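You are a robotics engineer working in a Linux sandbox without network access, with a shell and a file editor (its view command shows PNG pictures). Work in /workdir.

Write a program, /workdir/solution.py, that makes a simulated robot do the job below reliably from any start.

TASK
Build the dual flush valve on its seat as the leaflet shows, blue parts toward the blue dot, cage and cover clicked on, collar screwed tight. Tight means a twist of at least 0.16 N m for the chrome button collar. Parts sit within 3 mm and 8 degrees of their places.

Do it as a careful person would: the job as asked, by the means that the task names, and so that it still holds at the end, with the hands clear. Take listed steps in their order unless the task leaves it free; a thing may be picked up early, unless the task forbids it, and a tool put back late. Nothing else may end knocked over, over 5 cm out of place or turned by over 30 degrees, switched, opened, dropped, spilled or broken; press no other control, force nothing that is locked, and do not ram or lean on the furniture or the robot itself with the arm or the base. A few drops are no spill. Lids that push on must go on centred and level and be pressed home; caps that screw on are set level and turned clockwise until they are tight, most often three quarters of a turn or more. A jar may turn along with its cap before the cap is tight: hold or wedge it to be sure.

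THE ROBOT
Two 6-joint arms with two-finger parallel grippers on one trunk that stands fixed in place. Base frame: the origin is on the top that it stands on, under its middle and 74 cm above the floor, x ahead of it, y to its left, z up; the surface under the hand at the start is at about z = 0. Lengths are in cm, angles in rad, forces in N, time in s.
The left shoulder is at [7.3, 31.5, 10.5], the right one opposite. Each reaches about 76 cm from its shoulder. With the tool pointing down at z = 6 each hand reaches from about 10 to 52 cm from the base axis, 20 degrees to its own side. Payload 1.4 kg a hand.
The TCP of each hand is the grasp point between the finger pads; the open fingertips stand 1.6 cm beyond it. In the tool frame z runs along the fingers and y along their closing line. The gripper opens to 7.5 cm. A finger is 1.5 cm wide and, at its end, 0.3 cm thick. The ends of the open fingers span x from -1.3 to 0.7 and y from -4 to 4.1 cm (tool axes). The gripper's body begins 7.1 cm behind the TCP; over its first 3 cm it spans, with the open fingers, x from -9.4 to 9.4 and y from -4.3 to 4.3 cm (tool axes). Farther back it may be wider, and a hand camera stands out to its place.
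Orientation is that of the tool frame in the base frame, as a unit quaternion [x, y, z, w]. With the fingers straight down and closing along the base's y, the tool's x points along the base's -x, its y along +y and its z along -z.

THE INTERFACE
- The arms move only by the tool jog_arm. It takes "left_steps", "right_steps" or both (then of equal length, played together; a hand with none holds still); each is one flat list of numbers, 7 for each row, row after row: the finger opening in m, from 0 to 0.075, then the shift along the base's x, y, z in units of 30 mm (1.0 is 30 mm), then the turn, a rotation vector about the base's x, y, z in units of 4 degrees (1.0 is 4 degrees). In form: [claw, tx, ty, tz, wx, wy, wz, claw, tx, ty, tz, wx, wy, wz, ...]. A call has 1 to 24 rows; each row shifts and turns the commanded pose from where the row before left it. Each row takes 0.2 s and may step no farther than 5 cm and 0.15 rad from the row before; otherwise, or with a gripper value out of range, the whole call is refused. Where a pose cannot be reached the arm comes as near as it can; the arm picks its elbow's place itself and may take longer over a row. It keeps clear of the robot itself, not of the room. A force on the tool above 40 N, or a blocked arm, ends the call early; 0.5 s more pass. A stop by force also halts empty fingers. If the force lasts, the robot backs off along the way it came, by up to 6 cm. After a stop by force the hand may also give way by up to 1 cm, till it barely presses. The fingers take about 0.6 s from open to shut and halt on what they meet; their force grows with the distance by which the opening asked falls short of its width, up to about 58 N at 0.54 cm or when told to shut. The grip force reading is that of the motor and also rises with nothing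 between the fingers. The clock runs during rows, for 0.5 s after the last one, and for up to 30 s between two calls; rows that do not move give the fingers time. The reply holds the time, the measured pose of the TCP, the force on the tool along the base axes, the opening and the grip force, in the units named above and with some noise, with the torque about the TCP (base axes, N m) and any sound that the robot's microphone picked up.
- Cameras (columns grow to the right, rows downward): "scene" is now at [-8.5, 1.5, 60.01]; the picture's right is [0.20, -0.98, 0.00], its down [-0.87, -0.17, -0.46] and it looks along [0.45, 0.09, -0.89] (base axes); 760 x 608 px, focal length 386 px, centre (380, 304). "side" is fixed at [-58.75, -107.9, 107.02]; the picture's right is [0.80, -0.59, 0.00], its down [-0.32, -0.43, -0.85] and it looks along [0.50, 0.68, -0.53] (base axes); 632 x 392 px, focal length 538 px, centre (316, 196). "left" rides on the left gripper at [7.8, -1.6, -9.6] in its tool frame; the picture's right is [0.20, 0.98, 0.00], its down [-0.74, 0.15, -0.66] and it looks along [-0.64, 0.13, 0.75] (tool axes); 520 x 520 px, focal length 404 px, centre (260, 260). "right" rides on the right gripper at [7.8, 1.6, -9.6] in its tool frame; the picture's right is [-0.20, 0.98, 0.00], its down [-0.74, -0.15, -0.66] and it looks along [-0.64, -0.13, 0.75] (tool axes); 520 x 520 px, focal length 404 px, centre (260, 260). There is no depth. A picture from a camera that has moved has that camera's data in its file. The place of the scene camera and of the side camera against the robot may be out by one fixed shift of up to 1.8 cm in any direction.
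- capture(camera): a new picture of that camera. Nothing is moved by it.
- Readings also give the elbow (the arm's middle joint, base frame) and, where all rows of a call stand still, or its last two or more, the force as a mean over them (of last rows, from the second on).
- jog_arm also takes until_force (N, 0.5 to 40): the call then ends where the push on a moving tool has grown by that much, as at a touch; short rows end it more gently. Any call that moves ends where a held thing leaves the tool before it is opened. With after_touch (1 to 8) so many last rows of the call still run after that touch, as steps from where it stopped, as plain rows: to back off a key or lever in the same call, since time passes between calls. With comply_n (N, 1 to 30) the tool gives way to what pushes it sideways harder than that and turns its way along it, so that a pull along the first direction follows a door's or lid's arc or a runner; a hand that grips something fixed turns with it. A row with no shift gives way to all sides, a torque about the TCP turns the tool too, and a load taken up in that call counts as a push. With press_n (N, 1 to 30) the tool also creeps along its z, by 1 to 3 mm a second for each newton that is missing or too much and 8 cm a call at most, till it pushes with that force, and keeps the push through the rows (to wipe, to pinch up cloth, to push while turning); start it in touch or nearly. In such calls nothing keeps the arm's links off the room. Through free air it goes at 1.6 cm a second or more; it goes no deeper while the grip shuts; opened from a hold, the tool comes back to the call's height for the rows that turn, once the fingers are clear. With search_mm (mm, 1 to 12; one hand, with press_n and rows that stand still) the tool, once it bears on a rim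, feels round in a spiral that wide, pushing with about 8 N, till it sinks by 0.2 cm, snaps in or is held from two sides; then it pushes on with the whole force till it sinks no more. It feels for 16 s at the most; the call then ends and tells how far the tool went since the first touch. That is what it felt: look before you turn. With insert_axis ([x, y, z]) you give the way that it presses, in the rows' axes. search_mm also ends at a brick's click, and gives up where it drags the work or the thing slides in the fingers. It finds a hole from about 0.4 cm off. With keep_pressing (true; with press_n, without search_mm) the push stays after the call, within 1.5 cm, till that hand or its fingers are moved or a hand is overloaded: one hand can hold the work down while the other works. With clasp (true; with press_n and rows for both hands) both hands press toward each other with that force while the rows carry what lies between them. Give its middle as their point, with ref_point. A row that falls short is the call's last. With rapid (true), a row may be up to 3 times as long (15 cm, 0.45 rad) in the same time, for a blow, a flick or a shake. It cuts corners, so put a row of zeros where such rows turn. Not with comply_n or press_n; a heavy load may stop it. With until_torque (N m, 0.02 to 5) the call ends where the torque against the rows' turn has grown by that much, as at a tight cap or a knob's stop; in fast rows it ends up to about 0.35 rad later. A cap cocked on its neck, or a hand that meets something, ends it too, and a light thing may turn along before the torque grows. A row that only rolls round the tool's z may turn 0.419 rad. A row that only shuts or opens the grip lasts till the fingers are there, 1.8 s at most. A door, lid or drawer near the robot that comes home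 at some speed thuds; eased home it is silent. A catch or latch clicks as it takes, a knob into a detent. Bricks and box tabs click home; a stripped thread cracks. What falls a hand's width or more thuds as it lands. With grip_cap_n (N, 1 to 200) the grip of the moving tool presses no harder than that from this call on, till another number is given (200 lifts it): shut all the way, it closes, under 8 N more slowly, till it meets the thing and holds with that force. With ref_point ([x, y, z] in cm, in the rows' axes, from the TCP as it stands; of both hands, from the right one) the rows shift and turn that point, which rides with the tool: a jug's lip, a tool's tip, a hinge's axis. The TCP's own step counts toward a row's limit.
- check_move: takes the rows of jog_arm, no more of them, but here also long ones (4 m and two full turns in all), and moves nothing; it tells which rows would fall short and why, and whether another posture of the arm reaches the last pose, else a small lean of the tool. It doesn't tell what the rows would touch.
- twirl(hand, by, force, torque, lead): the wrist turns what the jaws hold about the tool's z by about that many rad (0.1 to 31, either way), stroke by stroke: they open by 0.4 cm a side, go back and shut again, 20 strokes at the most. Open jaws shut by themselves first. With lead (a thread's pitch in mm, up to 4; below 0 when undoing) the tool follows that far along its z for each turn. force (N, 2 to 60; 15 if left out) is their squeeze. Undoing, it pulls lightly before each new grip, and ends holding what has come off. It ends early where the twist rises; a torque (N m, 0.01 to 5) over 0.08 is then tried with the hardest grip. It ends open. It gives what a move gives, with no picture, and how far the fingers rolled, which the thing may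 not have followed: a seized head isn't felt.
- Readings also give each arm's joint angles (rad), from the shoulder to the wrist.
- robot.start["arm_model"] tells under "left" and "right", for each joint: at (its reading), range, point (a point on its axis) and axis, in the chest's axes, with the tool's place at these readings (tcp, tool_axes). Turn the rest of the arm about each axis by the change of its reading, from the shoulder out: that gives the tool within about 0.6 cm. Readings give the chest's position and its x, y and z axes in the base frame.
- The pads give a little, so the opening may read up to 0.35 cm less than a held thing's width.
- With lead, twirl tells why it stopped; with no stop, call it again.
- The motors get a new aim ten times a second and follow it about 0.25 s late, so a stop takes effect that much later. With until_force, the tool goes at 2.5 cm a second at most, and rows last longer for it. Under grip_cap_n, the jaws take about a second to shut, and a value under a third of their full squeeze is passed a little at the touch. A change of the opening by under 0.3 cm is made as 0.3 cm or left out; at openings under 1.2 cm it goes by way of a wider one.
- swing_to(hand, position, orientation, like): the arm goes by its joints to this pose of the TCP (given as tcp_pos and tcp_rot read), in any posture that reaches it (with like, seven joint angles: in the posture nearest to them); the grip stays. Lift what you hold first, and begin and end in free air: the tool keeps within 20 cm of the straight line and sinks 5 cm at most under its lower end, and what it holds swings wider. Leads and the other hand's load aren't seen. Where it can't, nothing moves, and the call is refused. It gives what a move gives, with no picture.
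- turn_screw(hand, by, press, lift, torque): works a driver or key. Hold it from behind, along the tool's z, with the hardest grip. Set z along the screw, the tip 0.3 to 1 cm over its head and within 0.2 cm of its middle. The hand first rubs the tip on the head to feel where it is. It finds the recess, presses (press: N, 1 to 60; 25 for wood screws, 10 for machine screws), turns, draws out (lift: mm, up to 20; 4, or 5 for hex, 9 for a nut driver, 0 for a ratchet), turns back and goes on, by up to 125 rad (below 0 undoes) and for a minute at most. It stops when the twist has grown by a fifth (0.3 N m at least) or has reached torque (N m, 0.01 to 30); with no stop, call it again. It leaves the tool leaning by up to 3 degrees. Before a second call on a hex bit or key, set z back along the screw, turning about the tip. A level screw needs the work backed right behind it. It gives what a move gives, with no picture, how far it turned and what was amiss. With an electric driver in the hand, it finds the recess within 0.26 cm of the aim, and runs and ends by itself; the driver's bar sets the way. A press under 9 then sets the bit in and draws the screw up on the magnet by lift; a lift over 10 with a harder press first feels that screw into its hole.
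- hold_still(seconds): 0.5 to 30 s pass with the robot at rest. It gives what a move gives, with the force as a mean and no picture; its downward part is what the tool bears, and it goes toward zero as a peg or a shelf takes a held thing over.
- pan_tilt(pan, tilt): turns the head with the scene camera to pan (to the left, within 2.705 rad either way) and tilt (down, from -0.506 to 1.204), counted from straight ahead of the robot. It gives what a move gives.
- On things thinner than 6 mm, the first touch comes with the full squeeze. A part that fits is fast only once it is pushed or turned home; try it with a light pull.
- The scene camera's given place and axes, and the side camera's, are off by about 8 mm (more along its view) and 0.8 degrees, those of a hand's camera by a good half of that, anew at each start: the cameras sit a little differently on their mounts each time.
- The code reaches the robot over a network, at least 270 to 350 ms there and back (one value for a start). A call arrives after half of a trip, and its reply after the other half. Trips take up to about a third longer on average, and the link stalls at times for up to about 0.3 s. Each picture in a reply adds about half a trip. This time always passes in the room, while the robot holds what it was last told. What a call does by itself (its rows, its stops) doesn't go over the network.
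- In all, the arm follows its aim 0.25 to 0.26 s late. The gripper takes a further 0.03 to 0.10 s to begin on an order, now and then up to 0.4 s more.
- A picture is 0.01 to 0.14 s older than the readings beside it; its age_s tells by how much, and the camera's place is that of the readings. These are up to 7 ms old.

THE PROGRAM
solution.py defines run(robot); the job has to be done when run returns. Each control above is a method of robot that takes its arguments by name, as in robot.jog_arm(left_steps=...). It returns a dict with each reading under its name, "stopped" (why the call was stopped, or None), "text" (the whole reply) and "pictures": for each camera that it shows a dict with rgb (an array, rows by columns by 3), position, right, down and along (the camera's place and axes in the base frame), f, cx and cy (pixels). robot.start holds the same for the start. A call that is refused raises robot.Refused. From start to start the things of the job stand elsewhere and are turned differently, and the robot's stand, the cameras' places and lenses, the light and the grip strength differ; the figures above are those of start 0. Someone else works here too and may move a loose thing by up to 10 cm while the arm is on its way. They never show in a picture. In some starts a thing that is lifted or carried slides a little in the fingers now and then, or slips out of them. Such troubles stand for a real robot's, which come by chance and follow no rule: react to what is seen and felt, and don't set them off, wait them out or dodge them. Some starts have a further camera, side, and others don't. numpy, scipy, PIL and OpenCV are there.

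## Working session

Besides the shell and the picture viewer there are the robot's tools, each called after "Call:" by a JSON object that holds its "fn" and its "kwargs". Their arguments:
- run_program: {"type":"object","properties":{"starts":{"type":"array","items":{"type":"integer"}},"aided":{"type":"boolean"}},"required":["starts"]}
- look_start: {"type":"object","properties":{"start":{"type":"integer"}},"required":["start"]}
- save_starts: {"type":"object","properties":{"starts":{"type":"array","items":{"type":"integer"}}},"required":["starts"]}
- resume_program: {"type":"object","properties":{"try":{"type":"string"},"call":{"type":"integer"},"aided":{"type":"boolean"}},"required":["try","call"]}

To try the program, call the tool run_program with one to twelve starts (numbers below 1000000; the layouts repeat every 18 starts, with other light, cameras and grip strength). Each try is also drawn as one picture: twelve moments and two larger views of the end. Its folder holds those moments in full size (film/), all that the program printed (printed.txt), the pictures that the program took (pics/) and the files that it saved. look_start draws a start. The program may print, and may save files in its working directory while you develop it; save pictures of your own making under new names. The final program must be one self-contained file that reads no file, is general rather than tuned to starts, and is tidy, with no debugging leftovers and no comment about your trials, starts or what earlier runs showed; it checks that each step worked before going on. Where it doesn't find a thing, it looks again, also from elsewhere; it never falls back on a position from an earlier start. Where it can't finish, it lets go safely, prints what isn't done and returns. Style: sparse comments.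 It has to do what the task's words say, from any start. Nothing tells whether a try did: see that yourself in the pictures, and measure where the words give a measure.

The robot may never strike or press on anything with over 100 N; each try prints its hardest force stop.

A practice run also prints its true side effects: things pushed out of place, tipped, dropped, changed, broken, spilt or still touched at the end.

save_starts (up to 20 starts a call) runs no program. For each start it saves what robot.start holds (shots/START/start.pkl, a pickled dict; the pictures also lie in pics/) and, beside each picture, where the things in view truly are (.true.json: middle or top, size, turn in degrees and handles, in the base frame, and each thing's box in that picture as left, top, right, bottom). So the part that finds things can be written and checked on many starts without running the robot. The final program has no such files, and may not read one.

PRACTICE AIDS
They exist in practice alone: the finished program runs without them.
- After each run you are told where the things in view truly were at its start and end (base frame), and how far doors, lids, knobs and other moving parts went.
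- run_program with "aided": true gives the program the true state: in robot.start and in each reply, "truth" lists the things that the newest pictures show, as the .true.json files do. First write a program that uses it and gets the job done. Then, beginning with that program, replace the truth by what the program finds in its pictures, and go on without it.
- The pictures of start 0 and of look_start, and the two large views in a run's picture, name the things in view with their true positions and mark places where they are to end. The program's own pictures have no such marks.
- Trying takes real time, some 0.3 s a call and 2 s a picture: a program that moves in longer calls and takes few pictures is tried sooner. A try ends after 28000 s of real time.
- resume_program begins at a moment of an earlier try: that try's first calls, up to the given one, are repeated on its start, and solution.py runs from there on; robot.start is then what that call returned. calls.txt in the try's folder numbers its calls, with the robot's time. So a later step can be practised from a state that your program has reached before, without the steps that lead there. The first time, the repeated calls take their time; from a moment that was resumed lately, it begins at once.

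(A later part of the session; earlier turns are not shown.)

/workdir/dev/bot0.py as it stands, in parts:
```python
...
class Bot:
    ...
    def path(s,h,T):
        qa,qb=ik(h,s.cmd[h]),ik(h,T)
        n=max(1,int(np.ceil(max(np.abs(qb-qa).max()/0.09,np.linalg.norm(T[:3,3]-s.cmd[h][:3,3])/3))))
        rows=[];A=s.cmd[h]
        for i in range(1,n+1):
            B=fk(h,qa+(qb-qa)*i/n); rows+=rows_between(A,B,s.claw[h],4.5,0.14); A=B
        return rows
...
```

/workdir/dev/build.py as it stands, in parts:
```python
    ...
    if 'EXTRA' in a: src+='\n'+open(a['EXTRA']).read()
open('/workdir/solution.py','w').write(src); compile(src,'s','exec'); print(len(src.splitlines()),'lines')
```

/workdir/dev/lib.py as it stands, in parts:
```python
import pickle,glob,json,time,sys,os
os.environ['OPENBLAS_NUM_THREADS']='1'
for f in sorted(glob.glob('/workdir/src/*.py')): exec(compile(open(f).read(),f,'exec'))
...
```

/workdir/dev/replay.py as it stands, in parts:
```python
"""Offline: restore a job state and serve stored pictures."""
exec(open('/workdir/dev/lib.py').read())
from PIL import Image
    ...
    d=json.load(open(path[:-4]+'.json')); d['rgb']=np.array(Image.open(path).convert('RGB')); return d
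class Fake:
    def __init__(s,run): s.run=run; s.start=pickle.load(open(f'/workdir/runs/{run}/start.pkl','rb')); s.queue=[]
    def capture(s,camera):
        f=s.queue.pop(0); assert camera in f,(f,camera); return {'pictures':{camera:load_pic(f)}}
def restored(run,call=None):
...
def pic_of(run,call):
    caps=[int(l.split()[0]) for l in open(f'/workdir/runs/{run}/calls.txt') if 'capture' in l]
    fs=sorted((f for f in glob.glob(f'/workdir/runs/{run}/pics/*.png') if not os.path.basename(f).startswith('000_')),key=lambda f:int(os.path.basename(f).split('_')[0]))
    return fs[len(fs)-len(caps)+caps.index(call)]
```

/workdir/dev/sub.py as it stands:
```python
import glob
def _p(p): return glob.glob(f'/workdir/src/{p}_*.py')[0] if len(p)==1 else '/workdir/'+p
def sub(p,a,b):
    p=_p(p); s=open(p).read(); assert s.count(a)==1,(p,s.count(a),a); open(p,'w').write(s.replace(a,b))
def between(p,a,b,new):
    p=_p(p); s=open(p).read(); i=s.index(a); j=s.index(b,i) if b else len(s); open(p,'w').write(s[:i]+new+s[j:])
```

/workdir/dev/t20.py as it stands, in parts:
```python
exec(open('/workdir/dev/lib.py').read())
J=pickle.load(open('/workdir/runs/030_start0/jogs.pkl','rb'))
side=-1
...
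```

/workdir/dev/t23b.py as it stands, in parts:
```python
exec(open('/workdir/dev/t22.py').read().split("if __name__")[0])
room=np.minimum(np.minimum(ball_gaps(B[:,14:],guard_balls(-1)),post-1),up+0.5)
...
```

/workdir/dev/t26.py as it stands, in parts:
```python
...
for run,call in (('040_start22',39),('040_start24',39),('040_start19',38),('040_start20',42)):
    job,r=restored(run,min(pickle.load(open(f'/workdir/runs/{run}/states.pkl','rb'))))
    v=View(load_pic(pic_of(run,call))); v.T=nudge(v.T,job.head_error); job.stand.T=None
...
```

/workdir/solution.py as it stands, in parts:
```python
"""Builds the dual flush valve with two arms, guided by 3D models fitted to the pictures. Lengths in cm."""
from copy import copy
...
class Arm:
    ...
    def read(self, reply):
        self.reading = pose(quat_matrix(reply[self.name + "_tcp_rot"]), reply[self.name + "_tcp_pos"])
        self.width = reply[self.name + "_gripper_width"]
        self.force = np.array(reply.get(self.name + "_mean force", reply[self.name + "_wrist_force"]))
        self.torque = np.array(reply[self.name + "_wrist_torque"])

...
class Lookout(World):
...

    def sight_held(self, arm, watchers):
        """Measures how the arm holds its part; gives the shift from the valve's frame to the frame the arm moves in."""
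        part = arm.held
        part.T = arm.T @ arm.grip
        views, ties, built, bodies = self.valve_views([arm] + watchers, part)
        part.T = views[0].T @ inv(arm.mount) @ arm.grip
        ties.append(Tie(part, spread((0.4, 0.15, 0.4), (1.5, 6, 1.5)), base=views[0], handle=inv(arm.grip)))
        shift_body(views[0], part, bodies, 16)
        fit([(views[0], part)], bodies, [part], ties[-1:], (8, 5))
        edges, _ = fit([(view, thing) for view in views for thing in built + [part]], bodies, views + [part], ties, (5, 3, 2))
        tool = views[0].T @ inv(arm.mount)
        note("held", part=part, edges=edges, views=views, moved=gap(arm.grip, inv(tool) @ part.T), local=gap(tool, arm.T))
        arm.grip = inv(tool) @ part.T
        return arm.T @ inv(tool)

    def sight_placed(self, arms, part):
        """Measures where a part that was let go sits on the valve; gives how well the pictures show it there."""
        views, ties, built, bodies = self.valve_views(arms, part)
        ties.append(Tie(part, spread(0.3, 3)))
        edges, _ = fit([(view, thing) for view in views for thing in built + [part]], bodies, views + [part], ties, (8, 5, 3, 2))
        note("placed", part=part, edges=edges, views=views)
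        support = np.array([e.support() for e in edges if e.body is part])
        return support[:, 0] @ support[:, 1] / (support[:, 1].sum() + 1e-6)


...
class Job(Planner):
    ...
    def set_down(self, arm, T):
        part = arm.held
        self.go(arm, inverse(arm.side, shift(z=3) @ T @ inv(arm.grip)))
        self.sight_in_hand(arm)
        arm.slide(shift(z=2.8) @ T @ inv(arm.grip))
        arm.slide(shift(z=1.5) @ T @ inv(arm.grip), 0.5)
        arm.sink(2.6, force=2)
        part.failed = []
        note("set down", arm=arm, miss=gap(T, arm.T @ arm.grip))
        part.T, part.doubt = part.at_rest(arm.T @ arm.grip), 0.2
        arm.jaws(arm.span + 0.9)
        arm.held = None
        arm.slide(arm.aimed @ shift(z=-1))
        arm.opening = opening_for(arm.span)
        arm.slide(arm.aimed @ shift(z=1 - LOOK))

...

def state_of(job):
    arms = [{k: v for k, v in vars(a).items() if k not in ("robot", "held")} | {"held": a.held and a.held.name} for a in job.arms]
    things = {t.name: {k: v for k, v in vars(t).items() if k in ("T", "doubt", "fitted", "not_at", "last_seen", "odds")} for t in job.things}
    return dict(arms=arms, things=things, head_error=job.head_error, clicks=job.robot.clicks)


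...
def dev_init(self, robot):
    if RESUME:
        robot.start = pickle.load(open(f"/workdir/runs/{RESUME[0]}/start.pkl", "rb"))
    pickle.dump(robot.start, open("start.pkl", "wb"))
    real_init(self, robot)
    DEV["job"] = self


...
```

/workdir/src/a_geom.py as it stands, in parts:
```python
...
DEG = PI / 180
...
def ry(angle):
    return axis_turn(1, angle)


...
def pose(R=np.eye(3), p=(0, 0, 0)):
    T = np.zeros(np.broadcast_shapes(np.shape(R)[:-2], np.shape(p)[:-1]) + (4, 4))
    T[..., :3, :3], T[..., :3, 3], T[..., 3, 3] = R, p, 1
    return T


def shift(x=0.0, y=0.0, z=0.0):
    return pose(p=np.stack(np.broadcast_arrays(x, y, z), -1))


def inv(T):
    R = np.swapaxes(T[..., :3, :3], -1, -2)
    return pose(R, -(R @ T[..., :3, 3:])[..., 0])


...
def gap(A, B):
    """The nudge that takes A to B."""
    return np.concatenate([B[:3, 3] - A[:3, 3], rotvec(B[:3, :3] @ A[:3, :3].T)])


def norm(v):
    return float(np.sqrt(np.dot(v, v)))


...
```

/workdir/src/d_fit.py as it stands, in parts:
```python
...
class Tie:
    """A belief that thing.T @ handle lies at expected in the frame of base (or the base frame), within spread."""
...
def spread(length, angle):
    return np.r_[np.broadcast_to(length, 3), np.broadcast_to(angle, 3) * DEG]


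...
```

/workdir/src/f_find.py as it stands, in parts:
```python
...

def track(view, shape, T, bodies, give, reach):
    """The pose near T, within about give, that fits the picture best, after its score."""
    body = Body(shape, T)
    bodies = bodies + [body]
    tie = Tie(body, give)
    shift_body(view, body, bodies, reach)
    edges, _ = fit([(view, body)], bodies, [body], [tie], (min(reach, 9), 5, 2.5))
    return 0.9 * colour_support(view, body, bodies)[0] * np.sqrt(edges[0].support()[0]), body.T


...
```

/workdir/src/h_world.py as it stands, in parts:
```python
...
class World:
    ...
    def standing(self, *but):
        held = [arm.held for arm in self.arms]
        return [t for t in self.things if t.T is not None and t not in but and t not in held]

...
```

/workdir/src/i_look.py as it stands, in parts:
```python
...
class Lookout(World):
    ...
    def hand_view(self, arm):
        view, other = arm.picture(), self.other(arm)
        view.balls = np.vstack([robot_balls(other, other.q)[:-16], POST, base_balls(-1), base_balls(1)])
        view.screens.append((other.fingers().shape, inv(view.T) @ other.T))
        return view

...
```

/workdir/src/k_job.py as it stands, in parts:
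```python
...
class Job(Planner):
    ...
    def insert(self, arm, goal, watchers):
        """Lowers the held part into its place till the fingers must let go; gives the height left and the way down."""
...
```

```bash
cd /workdir && cat > dev/rerun.py <<'E'
"""rerun.py RUN FROM TO : replays a recorded run offline with its own program; dumps states before each sighting to runs/RUN/looks.pkl"""
import sys,os,pickle,glob,json,numpy as np
os.environ['OPENBLAS_NUM_THREADS']='1'
from PIL import Image
run,c0,c1=sys.argv[1],int(sys.argv[2]),int(sys.argv[3])
R=f'/workdir/runs/{run}'
os.makedirs('/tmp/rr'+run,exist_ok=True); os.chdir('/tmp/rr'+run)
ns={'__name__':'s'}; exec(compile(open(R+'/solution.py').read(),'s','exec'),ns)
kinds={int(l.split()[0]):l.split()[-1] for l in open(R+'/calls.txt') if l[0].isdigit()}
jogs={c:r for c,k,r in pickle.load(open(R+'/jogs.pkl','rb'))}
caps=[c for c in sorted(kinds) if kinds[c]=='capture']
fs=sorted((f for f in glob.glob(R+'/pics/*.png') if not os.path.basename(f).startswith('000_')),key=lambda f:int(os.path.basename(f).split('_')[0]))
class Robot:
    class Refused(Exception): pass
    start=pickle.load(open(R+'/start.pkl','rb')); n=c0
    def __getattr__(s,name):
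        def call(**k):
            s.n+=1
            if s.n>c1 or kinds.get(s.n)!=name: print('stop at',s.n,name,kinds.get(s.n)); raise SystemExit
            if name=='jog_arm': return jogs[s.n]
            if name=='capture':
                f=fs[len(fs)-len(caps)+caps.index(s.n)]; d=json.load(open(f[:-4]+'.json')); d['rgb']=np.array(Image.open(f).convert('RGB'))
                return {'pictures':{k['camera']:d},'text':'','stopped':None}
            return {'text':'','stopped':None}
        return call
if c0: ns['RESUME']=(run,c0)
ns['save']=lambda *a:None
looks=pickle.load(open(R+'/looks.pkl','rb')) if os.path.exists(R+'/looks.pkl') else {}
def hook(name):
    real=getattr(ns['Job'],name)
    def f(self,*a,**k):
        looks[ns['DEV']['calls'],name]=pickle.dumps((ns['state_of'](self),[[y.name for y in x] if isinstance(x,list) else getattr(x,'name',x) for x in a]))
        return real(self,*a,**k)
    setattr(ns['Job'],name,f)
for n in ('sight_held','sight_in_hand','inspect','sight_placed'): hook(n)
ns['run'](Robot())
pickle.dump(looks,open(R+'/looks.pkl','wb')); print(run,len(looks))
E
(for r in 042_start22:156:190 042_start21:109:548 042_start24:218:300; do IFS=: read a b c <<<$r; python3 dev/rerun.py $a $b $c | tail -2; done) > /tmp/r1.txt 2>&1 &
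(for r in 042_start25:46:720; do IFS=: read a b c <<<$r; python3 dev/rerun.py $a $b $c | tail -2; done) > /tmp/r2.txt 2>&1; wait; cat /tmp/r1.txt /tmp/r2.txt
```

```text
stop at 191 jog_arm jog_arm
042_start22 4
stop at 549 jog_arm jog_arm
042_start21 53
Stopped: gave up on the blue push rod. Not fitted: blue push rod, green push rod, collar, blue button, green button.
042_start24 5
stop at 721 jog_arm jog_arm
042_start25 94
```

```bash
cd /workdir && cat >> dev/replay.py <<'E'
def looks_of(run,kind=None):
    L=pickle.load(open(f'/workdir/runs/{run}/looks.pkl','rb')); return [(c,k) for c,k in sorted(L) if kind is None or k in kind],L
_jobs={}
def at_look(run,key,L):
    s,args=pickle.loads(L[key])
    if run not in _jobs: r=Fake(run); _jobs[run]=Job(r),r
    job,r=_jobs[run]; names={t.name:t for t in job.things}|{a.name:a for a in job.arms}
    for t in job.things: vars(t).update(s['things'][t.name])
    for a,d in zip(job.arms,s['arms']): vars(a).update(d); a.held=names.get(d['held'])
    job.head_error=s['head_error']
    args=[[names[y] for y in x] if isinstance(x,list) else names.get(x,x) if isinstance(x,str) else x for x in args]
    r.queue=[]
    for c in (key[0]+1,key[0]+2):
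        try: r.queue.append(pic_of(run,c))
        except ValueError: break
    return job,args
E
python3 - <<'E'
import sys; sys.path.insert(0,'/workdir/dev')
from sub import *
sub('f','''def track(view, shape, T, bodies, give, reach):''','''def track(view, shape, T, bodies, give, reach, handle=None):''')
sub('f','''    tie = Tie(body, give)
''','''    tie = Tie(body, give, handle=handle)
''')
E
cat > dev/t20.py <<'E'
exec(open('/workdir/dev/replay.py').read())
import collections
res=collections.defaultdict(list)
G=spread((0.4, 0.15, 0.4), (1.5, 6, 1.5))
for run in ('042_start22','042_start21','042_start25','042_start24'):
    keys,L=looks_of(run,('sight_held','sight_in_hand'))
    for key in keys:
        job,args=at_look(run,key,L); arm=args[0]; part=arm.held
        view=job.hand_view(arm); tool=arm.T; t=time.time()
        out=[]
        for slip in (shift(),shift(z=1.1),shift(z=-1.0),shift(x=1.0),pose(ry(18*DEG),(0,0,1))@shift(z=-1)):
            grip=slip@arm.grip
            s,T=track(view,part.shape,tool@grip,job.standing(),G,16,inv(grip)); out.append((s,T))
        res[part.name].append([s for s,_ in out])
        print(run,key[0],part.name,' '.join('%.2f(%.1f %.0f)'%(s,norm(gap(out[0][1],T)[:3]),norm(gap(out[0][1],T)[3:])/DEG) for s,T in out),'%.2fs'%((time.time()-t)/5))
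E
cd dev && python3 t20.py
```

```text
Traceback (most recent call last):
  File "/workdir/dev/t20.py", line 9, in <module>
    view=job.hand_view(arm); tool=arm.T; t=time.time()
  File "/workdir/src/i_look.py", line 36, in hand_view
    view, other = arm.picture(), self.other(arm)
                  ~~~~~~~~~~~^^
  File "/workdir/src/g_arm.py", line 82, in picture
    view = View(self.robot.capture(camera=self.name)["pictures"][self.name], self.T @ self.mount)
                ~~~~~~~~~~~~~~~~~~^^^^^^^^^^^^^^^^^^
  File "/workdir/src/g_arm.py", line 28, in call
    heard = "".join(reply["text"].split("heard:")[1:])
                    ~~~~~^^^^^^^^
KeyError: 'text'
```

```bash
cd /workdir/dev && sed -i "s/return {'pictures':{camera:load_pic(f)}}/return {'pictures':{camera:load_pic(f)},'text':''}/; s/^class Fake:/class Fake:\n    class Refused(Exception): pass/" replay.py && python3 t20.py
```

```text
042_start22 166 blue float 0.15(0.0 0) 0.22(1.2 5) 0.10(1.1 2) 0.25(1.0 4) 0.14(0.7 16) 0.05s
042_start22 180 blue float 0.13(0.0 0) 0.38(1.2 8) 0.12(1.0 3) 0.28(0.9 6) 0.23(1.4 18) 0.05s
042_start21 119 cage 0.57(0.0 0) 0.57(0.0 0) 0.34(0.1 2) 0.57(0.0 0) 0.16(2.0 15) 0.07s
042_start21 166 cage 0.57(0.0 0) 0.45(0.2 1) 0.38(0.9 1) 0.47(0.0 2) 0.24(1.2 15) 0.09s
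042_start21 169 cage 0.57(0.0 0) 0.47(0.2 1) 0.39(0.4 2) 0.26(0.8 2) 0.25(1.2 15) 0.07s
042_start21 172 cage 0.54(0.0 0) 0.44(0.2 1) 0.35(0.4 2) 0.27(0.7 2) 0.24(1.3 14) 0.08s
042_start21 176 cage 0.55(0.0 0) 0.43(0.2 1) 0.38(0.3 1) 0.27(0.7 2) 0.22(1.3 16) 0.09s
042_start21 208 blue float 0.40(0.0 0) 0.40(0.0 0) 0.34(0.3 5) 0.40(0.0 0) 0.35(0.2 9) 0.04s
042_start21 214 blue float 0.40(0.0 0) 0.40(0.0 0) 0.40(0.0 0) 0.25(0.4 2) 0.34(0.3 14) 0.05s
042_start21 218 blue float 0.40(0.0 0) 0.40(0.0 0) 0.40(0.0 0) 0.26(0.4 2) 0.34(0.3 14) 0.05s
042_start21 240 green float 0.59(0.0 0) 0.59(0.0 0) 0.55(0.0 1) 0.32(0.4 3) 0.44(0.3 17) 0.06s
042_start21 246 green float 0.60(0.0 0) 0.60(0.0 0) 0.60(0.0 0) 0.32(0.4 3) 0.48(0.3 16) 0.06s
042_start21 268 cover 0.61(0.0 0) 0.61(0.0 0) 0.27(1.2 2) 0.61(0.0 0) 0.29(1.1 17) 0.07s
042_start21 275 cover 0.60(0.0 0) 0.60(0.0 0) 0.32(1.1 3) 0.36(0.2 9) 0.30(0.8 18) 0.07s
042_start21 279 cover 0.61(0.0 0) 0.61(0.0 0) 0.30(0.8 2) 0.46(0.1 5) 0.29(0.6 18) 0.07s
042_start21 305 blue push rod 0.65(0.0 0) 0.65(0.8 4) 0.63(0.2 2) 0.61(0.0 4) 0.59(0.2 11) 0.03s
042_start21 311 blue push rod 0.65(0.0 0) 0.66(0.4 1) 0.63(0.2 1) 0.52(0.3 2) 0.54(0.4 13) 0.03s
042_start21 314 blue push rod 0.67(0.0 0) 0.65(0.7 6) 0.64(0.2 2) 0.53(0.3 2) 0.54(0.5 12) 0.03s
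042_start21 332 green push rod 0.75(0.0 0) 0.67(0.8 4) 0.73(0.1 1) 0.54(0.4 3) 0.63(0.3 11) 0.03s
042_start21 335 green push rod 0.75(0.0 0) 0.76(0.2 2) 0.73(0.2 1) 0.55(0.4 1) 0.61(0.5 12) 0.03s
042_start21 361 collar 0.54(0.0 0) 0.49(0.3 1) 0.36(1.2 1) 0.39(0.8 0) 0.40(0.7 17) 0.06s
042_start21 364 collar 0.52(0.0 0) 0.49(0.3 1) 0.41(0.9 3) 0.39(0.7 2) 0.40(0.7 17) 0.06s
042_start21 367 collar 0.50(0.0 0) 0.42(0.6 2) 0.41(0.8 4) 0.35(0.7 2) 0.37(0.8 17) 0.07s
042_start21 373 collar 0.50(0.0 0) 0.42(0.6 3) 0.41(0.5 3) 0.34(0.5 2) 0.37(0.5 17) 0.08s
042_start21 483 blue button 0.57(0.0 0) 0.57(0.0 0) 0.18(1.4 6) 0.15(0.8 2) 0.59(0.1 3) 0.03s
042_start21 488 blue button 0.62(0.0 0) 0.63(0.0 0) 0.62(0.0 0) 0.14(0.9 3) 0.66(0.1 3) 0.04s
042_start21 491 blue button 0.62(0.0 0) 0.63(0.0 1) 0.62(0.0 0) 0.15(0.9 3) 0.65(0.1 3) 0.04s
042_start21 509 green button 0.63(0.0 0) 0.63(0.0 0) 0.16(0.7 2) 0.19(0.9 1) 0.63(0.0 0) 0.04s
042_start21 512 green button 0.64(0.0 0) 0.19(0.9 1) 0.64(0.0 0) 0.16(1.0 4) 0.64(0.0 0) 0.05s
042_start21 516 green button 0.66(0.0 0) 0.66(0.0 0) 0.65(0.0 0) 0.17(1.1 5) 0.63(0.1 2) 0.05s
042_start21 522 green button 0.57(0.0 0) 0.15(1.3 26) 0.58(0.0 1) 0.19(0.6 10) 0.59(0.0 1) 0.04s
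042_start21 527 green button 0.38(0.0 0) 0.38(0.0 0) 0.17(0.9 7) 0.16(1.2 7) 0.47(0.3 8) 0.04s
042_start21 531 green button 0.41(0.0 0) 0.41(0.0 0) 0.22(0.6 3) 0.20(1.6 13) 0.50(0.2 8) 0.04s
042_start21 534 green button 0.40(0.0 0) 0.40(0.0 0) 0.25(0.4 4) 0.19(1.4 4) 0.49(0.4 7) 0.04s
042_start21 537 green button 0.39(0.0 0) 0.39(0.0 0) 0.22(0.7 3) 0.17(1.5 8) 0.47(0.4 7) 0.04s
042_start25 56 washer 0.74(0.0 0) 0.74(0.0 0) 0.74(0.0 0) 0.71(0.2 3) 0.48(0.1 5) 0.05s
042_start25 66 washer 0.74(0.0 0) 0.74(0.0 0) 0.74(0.0 0) 0.74(0.0 0) 0.55(0.1 2) 0.05s
042_start25 86 lift tube 0.60(0.0 0) 0.60(0.0 0) 0.49(0.5 4) 0.60(0.0 0) 0.31(1.9 19) 0.05s
042_start25 95 lift tube 0.64(0.0 0) 0.57(0.4 4) 0.57(0.2 2) 0.33(0.9 2) 0.31(1.8 18) 0.06s
042_start25 99 lift tube 0.64(0.0 0) 0.56(0.4 4) 0.62(0.0 0) 0.52(0.6 6) 0.30(1.9 19) 0.05s
042_start25 117 cage 0.46(0.0 0) 0.46(0.0 0) 0.47(0.0 0) 0.47(0.0 0) 0.16(2.4 18) 0.06s
042_start25 135 cage 0.59(0.0 0) 0.57(0.0 0) 0.36(0.3 1) 0.54(0.0 0) 0.21(2.1 15) 0.08s
042_start25 139 cage 0.59(0.0 0) 0.40(0.6 0) 0.59(0.0 0) 0.52(0.0 1) 0.21(2.1 15) 0.08s
042_start25 142 cage 0.58(0.0 0) 0.37(1.0 2) 0.57(0.0 0) 0.56(0.0 0) 0.19(2.4 18) 0.07s
042_start25 151 cage 0.57(0.0 0) 0.37(1.0 3) 0.57(0.0 0) 0.53(0.0 1) 0.22(2.1 15) 0.08s
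042_start25 161 cage 0.58(0.0 0) 0.41(0.5 1) 0.56(0.0 0) 0.36(0.7 1) 0.21(1.9 14) 0.08s
042_start25 187 blue float 0.51(0.0 0) 0.51(0.0 0) 0.51(0.0 0) 0.22(0.6 1) 0.35(0.5 11) 0.05s
042_start25 195 blue float 0.50(0.0 0) 0.50(0.0 0) 0.50(0.0 0) 0.24(0.6 4) 0.37(0.4 9) 0.05s
042_start25 215 green float 0.64(0.0 0) 0.65(0.0 0) 0.65(0.0 0) 0.57(0.1 3) 0.58(0.1 3) 0.05s
042_start25 221 green float 0.66(0.0 0) 0.66(0.0 0) 0.66(0.0 0) 0.56(0.1 4) 0.60(0.1 2) 0.05s
042_start25 224 green float 0.65(0.0 0) 0.65(0.0 0) 0.65(0.0 0) 0.58(0.1 3) 0.59(0.1 4) 0.05s
042_start25 246 cover 0.39(0.0 0) 0.25(1.7 4) 0.34(0.7 3) 0.23(1.5 3) 0.34(0.7 18) 0.07s
042_start25 253 cover 0.48(0.0 0) 0.52(0.1 3) 0.36(0.7 4) 0.26(1.4 4) 0.31(1.0 17) 0.08s
042_start25 256 cover 0.56(0.0 0) 0.56(0.0 0) 0.56(0.0 0) 0.39(0.5 2) 0.33(0.4 16) 0.07s
042_start25 282 blue push rod 0.53(0.0 0) 0.62(0.8 4) 0.49(0.2 3) 0.39(0.4 1) 0.52(0.4 13) 0.03s
042_start25 287 blue push rod 0.53(0.0 0) 0.48(0.8 5) 0.48(0.5 0) 0.39(0.5 2) 0.52(0.5 13) 0.03s
042_start25 292 blue push rod 0.55(0.0 0) 0.60(0.2 2) 0.52(0.3 2) 0.41(0.5 2) 0.50(0.5 11) 0.03s
042_start25 310 green push rod 0.69(0.0 0) 0.72(0.2 2) 0.51(0.7 3) 0.69(0.2 2) 0.61(0.7 15) 0.04s
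042_start25 319 green push rod 0.68(0.0 0) 0.73(0.2 2) 0.54(0.4 5) 0.47(0.3 5) 0.58(0.7 14) 0.04s
042_start25 339 collar 0.57(0.0 0) 0.52(0.2 2) 0.44(0.7 3) 0.40(0.7 2) 0.43(1.0 17) 0.05s
042_start25 342 collar 0.58(0.0 0) 0.51(0.3 3) 0.58(0.0 0) 0.40(0.6 2) 0.44(0.7 16) 0.06s
042_start25 345 collar 0.55(0.0 0) 0.50(0.2 2) 0.50(0.1 1) 0.39(0.8 2) 0.39(0.6 16) 0.06s
042_start25 348 collar 0.54(0.0 0) 0.49(0.2 2) 0.50(0.1 1) 0.41(0.6 2) 0.39(0.6 16) 0.06s
042_start25 351 collar 0.54(0.0 0) 0.48(0.2 2) 0.49(0.2 2) 0.37(0.7 1) 0.38(0.6 16) 0.06s
042_start25 471 blue button 0.29(0.0 0) 0.30(0.0 0) 0.28(0.0 1) 0.14(0.7 2) 0.28(0.3 11) 0.04s
042_start25 478 blue button 0.29(0.0 0) 0.30(0.0 1) 0.29(0.0 2) 0.16(0.6 4) 0.26(0.3 11) 0.04s
042_start25 515 green button 0.59(0.0 0) 0.59(0.0 0) 0.59(0.0 0) 0.59(0.0 0) 0.59(0.0 0) 0.03s
042_start25 535 green button 0.38(0.0 0) 0.38(0.0 0) 0.39(0.0 0) 0.16(0.8 3) 0.39(0.0 0) 0.04s
042_start25 539 green button 0.46(0.0 0) 0.46(0.0 0) 0.46(0.0 0) 0.18(0.8 3) 0.46(0.0 0) 0.04s
042_start25 543 green button 0.43(0.0 0) 0.43(0.0 0) 0.43(0.0 0) 0.18(0.9 3) 0.44(0.0 0) 0.04s
042_start25 547 green button 0.44(0.0 0) 0.44(0.1 1) 0.44(0.1 1) 0.15(0.8 3) 0.44(0.0 0) 0.04s
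042_start25 550 green button 0.45(0.0 0) 0.44(0.1 0) 0.44(0.1 0) 0.18(0.8 3) 0.45(0.0 0) 0.04s
042_start25 553 green button 0.48(0.0 0) 0.47(0.0 0) 0.48(0.0 0) 0.17(0.8 3) 0.48(0.0 0) 0.04s
042_start25 560 green button 0.41(0.0 0) 0.41(0.0 0) 0.41(0.0 0) 0.12(0.8 4) 0.41(0.0 0) 0.04s
042_start25 564 green button 0.49(0.0 0) 0.49(0.0 0) 0.49(0.0 0) 0.17(0.8 3) 0.49(0.0 0) 0.03s
042_start25 568 green button 0.48(0.0 0) 0.48(0.0 0) 0.48(0.0 0) 0.18(0.8 4) 0.48(0.0 0) 0.04s
042_start25 571 green button 0.49(0.0 0) 0.49(0.0 0) 0.49(0.0 0) 0.18(0.8 4) 0.49(0.0 0) 0.03s
042_start25 574 green button 0.48(0.0 0) 0.50(0.0 0) 0.48(0.0 0) 0.17(0.8 4) 0.50(0.0 0) 0.04s
042_start25 581 green button 0.22(0.0 0) 0.22(0.0 0) 0.22(0.0 0) 0.09(0.8 2) 0.22(0.0 0) 0.04s
042_start25 586 green button 0.45(0.0 0) 0.45(0.0 0) 0.45(0.0 0) 0.20(0.8 7) 0.45(0.0 0) 0.04s
042_start25 589 green button 0.46(0.0 0) 0.46(0.0 0) 0.46(0.0 0) 0.20(0.8 4) 0.46(0.0 0) 0.03s
042_start25 593 green button 0.46(0.0 0) 0.46(0.0 0) 0.46(0.0 0) 0.18(0.8 4) 0.46(0.0 0) 0.03s
042_start25 596 green button 0.47(0.0 0) 0.46(0.0 0) 0.47(0.0 0) 0.19(0.8 3) 0.47(0.0 0) 0.04s
042_start25 606 green button 0.67(0.0 0) 0.67(0.0 0) 0.67(0.0 0) 0.15(0.8 4) 0.67(0.0 0) 0.03s
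042_start25 624 green button 0.40(0.0 0) 0.40(0.0 0) 0.40(0.0 0) 0.18(0.8 3) 0.40(0.0 0) 0.04s
042_start25 628 green button 0.37(0.0 0) 0.37(0.0 0) 0.37(0.0 0) 0.16(1.0 1) 0.37(0.0 0) 0.04s
042_start25 632 green button 0.38(0.0 0) 0.39(0.1 0) 0.38(0.0 0) 0.15(0.8 3) 0.39(0.0 0) 0.04s
042_start25 635 green button 0.39(0.0 0) 0.15(0.8 3) 0.40(0.1 0) 0.16(0.7 3) 0.40(0.0 0) 0.04s
042_start25 638 green button 0.38(0.0 0) 0.38(0.1 0) 0.38(0.0 0) 0.16(0.8 3) 0.38(0.0 0) 0.04s
042_start25 644 green button 0.30(0.0 0) 0.30(0.0 0) 0.30(0.0 0) 0.10(0.8 3) 0.30(0.0 0) 0.03s
042_start25 648 green button 0.42(0.0 0) 0.42(0.0 0) 0.42(0.0 0) 0.18(0.8 3) 0.42(0.0 0) 0.04s
042_start25 652 green button 0.37(0.0 0) 0.37(0.0 0) 0.37(0.0 0) 0.16(0.8 2) 0.37(0.0 0) 0.04s
042_start25 656 green button 0.39(0.0 0) 0.39(0.0 0) 0.40(0.0 0) 0.17(1.0 0) 0.40(0.0 0) 0.04s
042_start25 659 green button 0.38(0.0 0) 0.38(0.0 0) 0.39(0.0 0) 0.16(0.8 1) 0.38(0.0 0) 0.04s
042_start25 662 green button 0.39(0.0 0) 0.38(0.0 0) 0.38(0.0 0) 0.17(0.9 1) 0.39(0.0 0) 0.04s
042_start25 668 green button 0.32(0.0 0) 0.32(0.0 0) 0.32(0.0 0) 0.11(0.8 3) 0.32(0.0 0) 0.03s
042_start25 673 green button 0.44(0.0 0) 0.44(0.0 0) 0.44(0.0 0) 0.21(0.8 3) 0.44(0.0 0) 0.04s
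042_start25 677 green button 0.43(0.0 0) 0.43(0.0 0) 0.43(0.0 0) 0.18(0.8 3) 0.43(0.0 0) 0.04s
042_start25 680 green button 0.44(0.0 0) 0.44(0.0 0) 0.43(0.0 0) 0.15(1.2 1) 0.44(0.0 0) 0.04s
042_start25 683 green button 0.44(0.0 0) 0.44(0.0 0) 0.44(0.0 0) 0.18(0.8 1) 0.44(0.0 0) 0.04s
042_start25 694 green button 0.66(0.0 0) 0.66(0.0 0) 0.66(0.0 0) 0.13(0.8 3) 0.67(0.0 0) 0.03s
042_start25 712 green button 0.41(0.0 0) 0.41(0.0 0) 0.41(0.0 0) 0.16(0.8 3) 0.41(0.0 0) 0.03s
042_start25 718 green button 0.38(0.0 0) 0.38(0.0 0) 0.38(0.0 0) 0.17(0.8 2) 0.38(0.0 0) 0.04s
042_start24 228 cover 0.49(0.0 0) 0.49(0.0 0) 0.20(0.8 4) 0.33(0.3 4) 0.27(0.2 17) 0.08s
042_start24 235 cover 0.49(0.0 0) 0.49(0.0 0) 0.22(0.9 1) 0.33(0.2 5) 0.28(0.3 15) 0.07s
```

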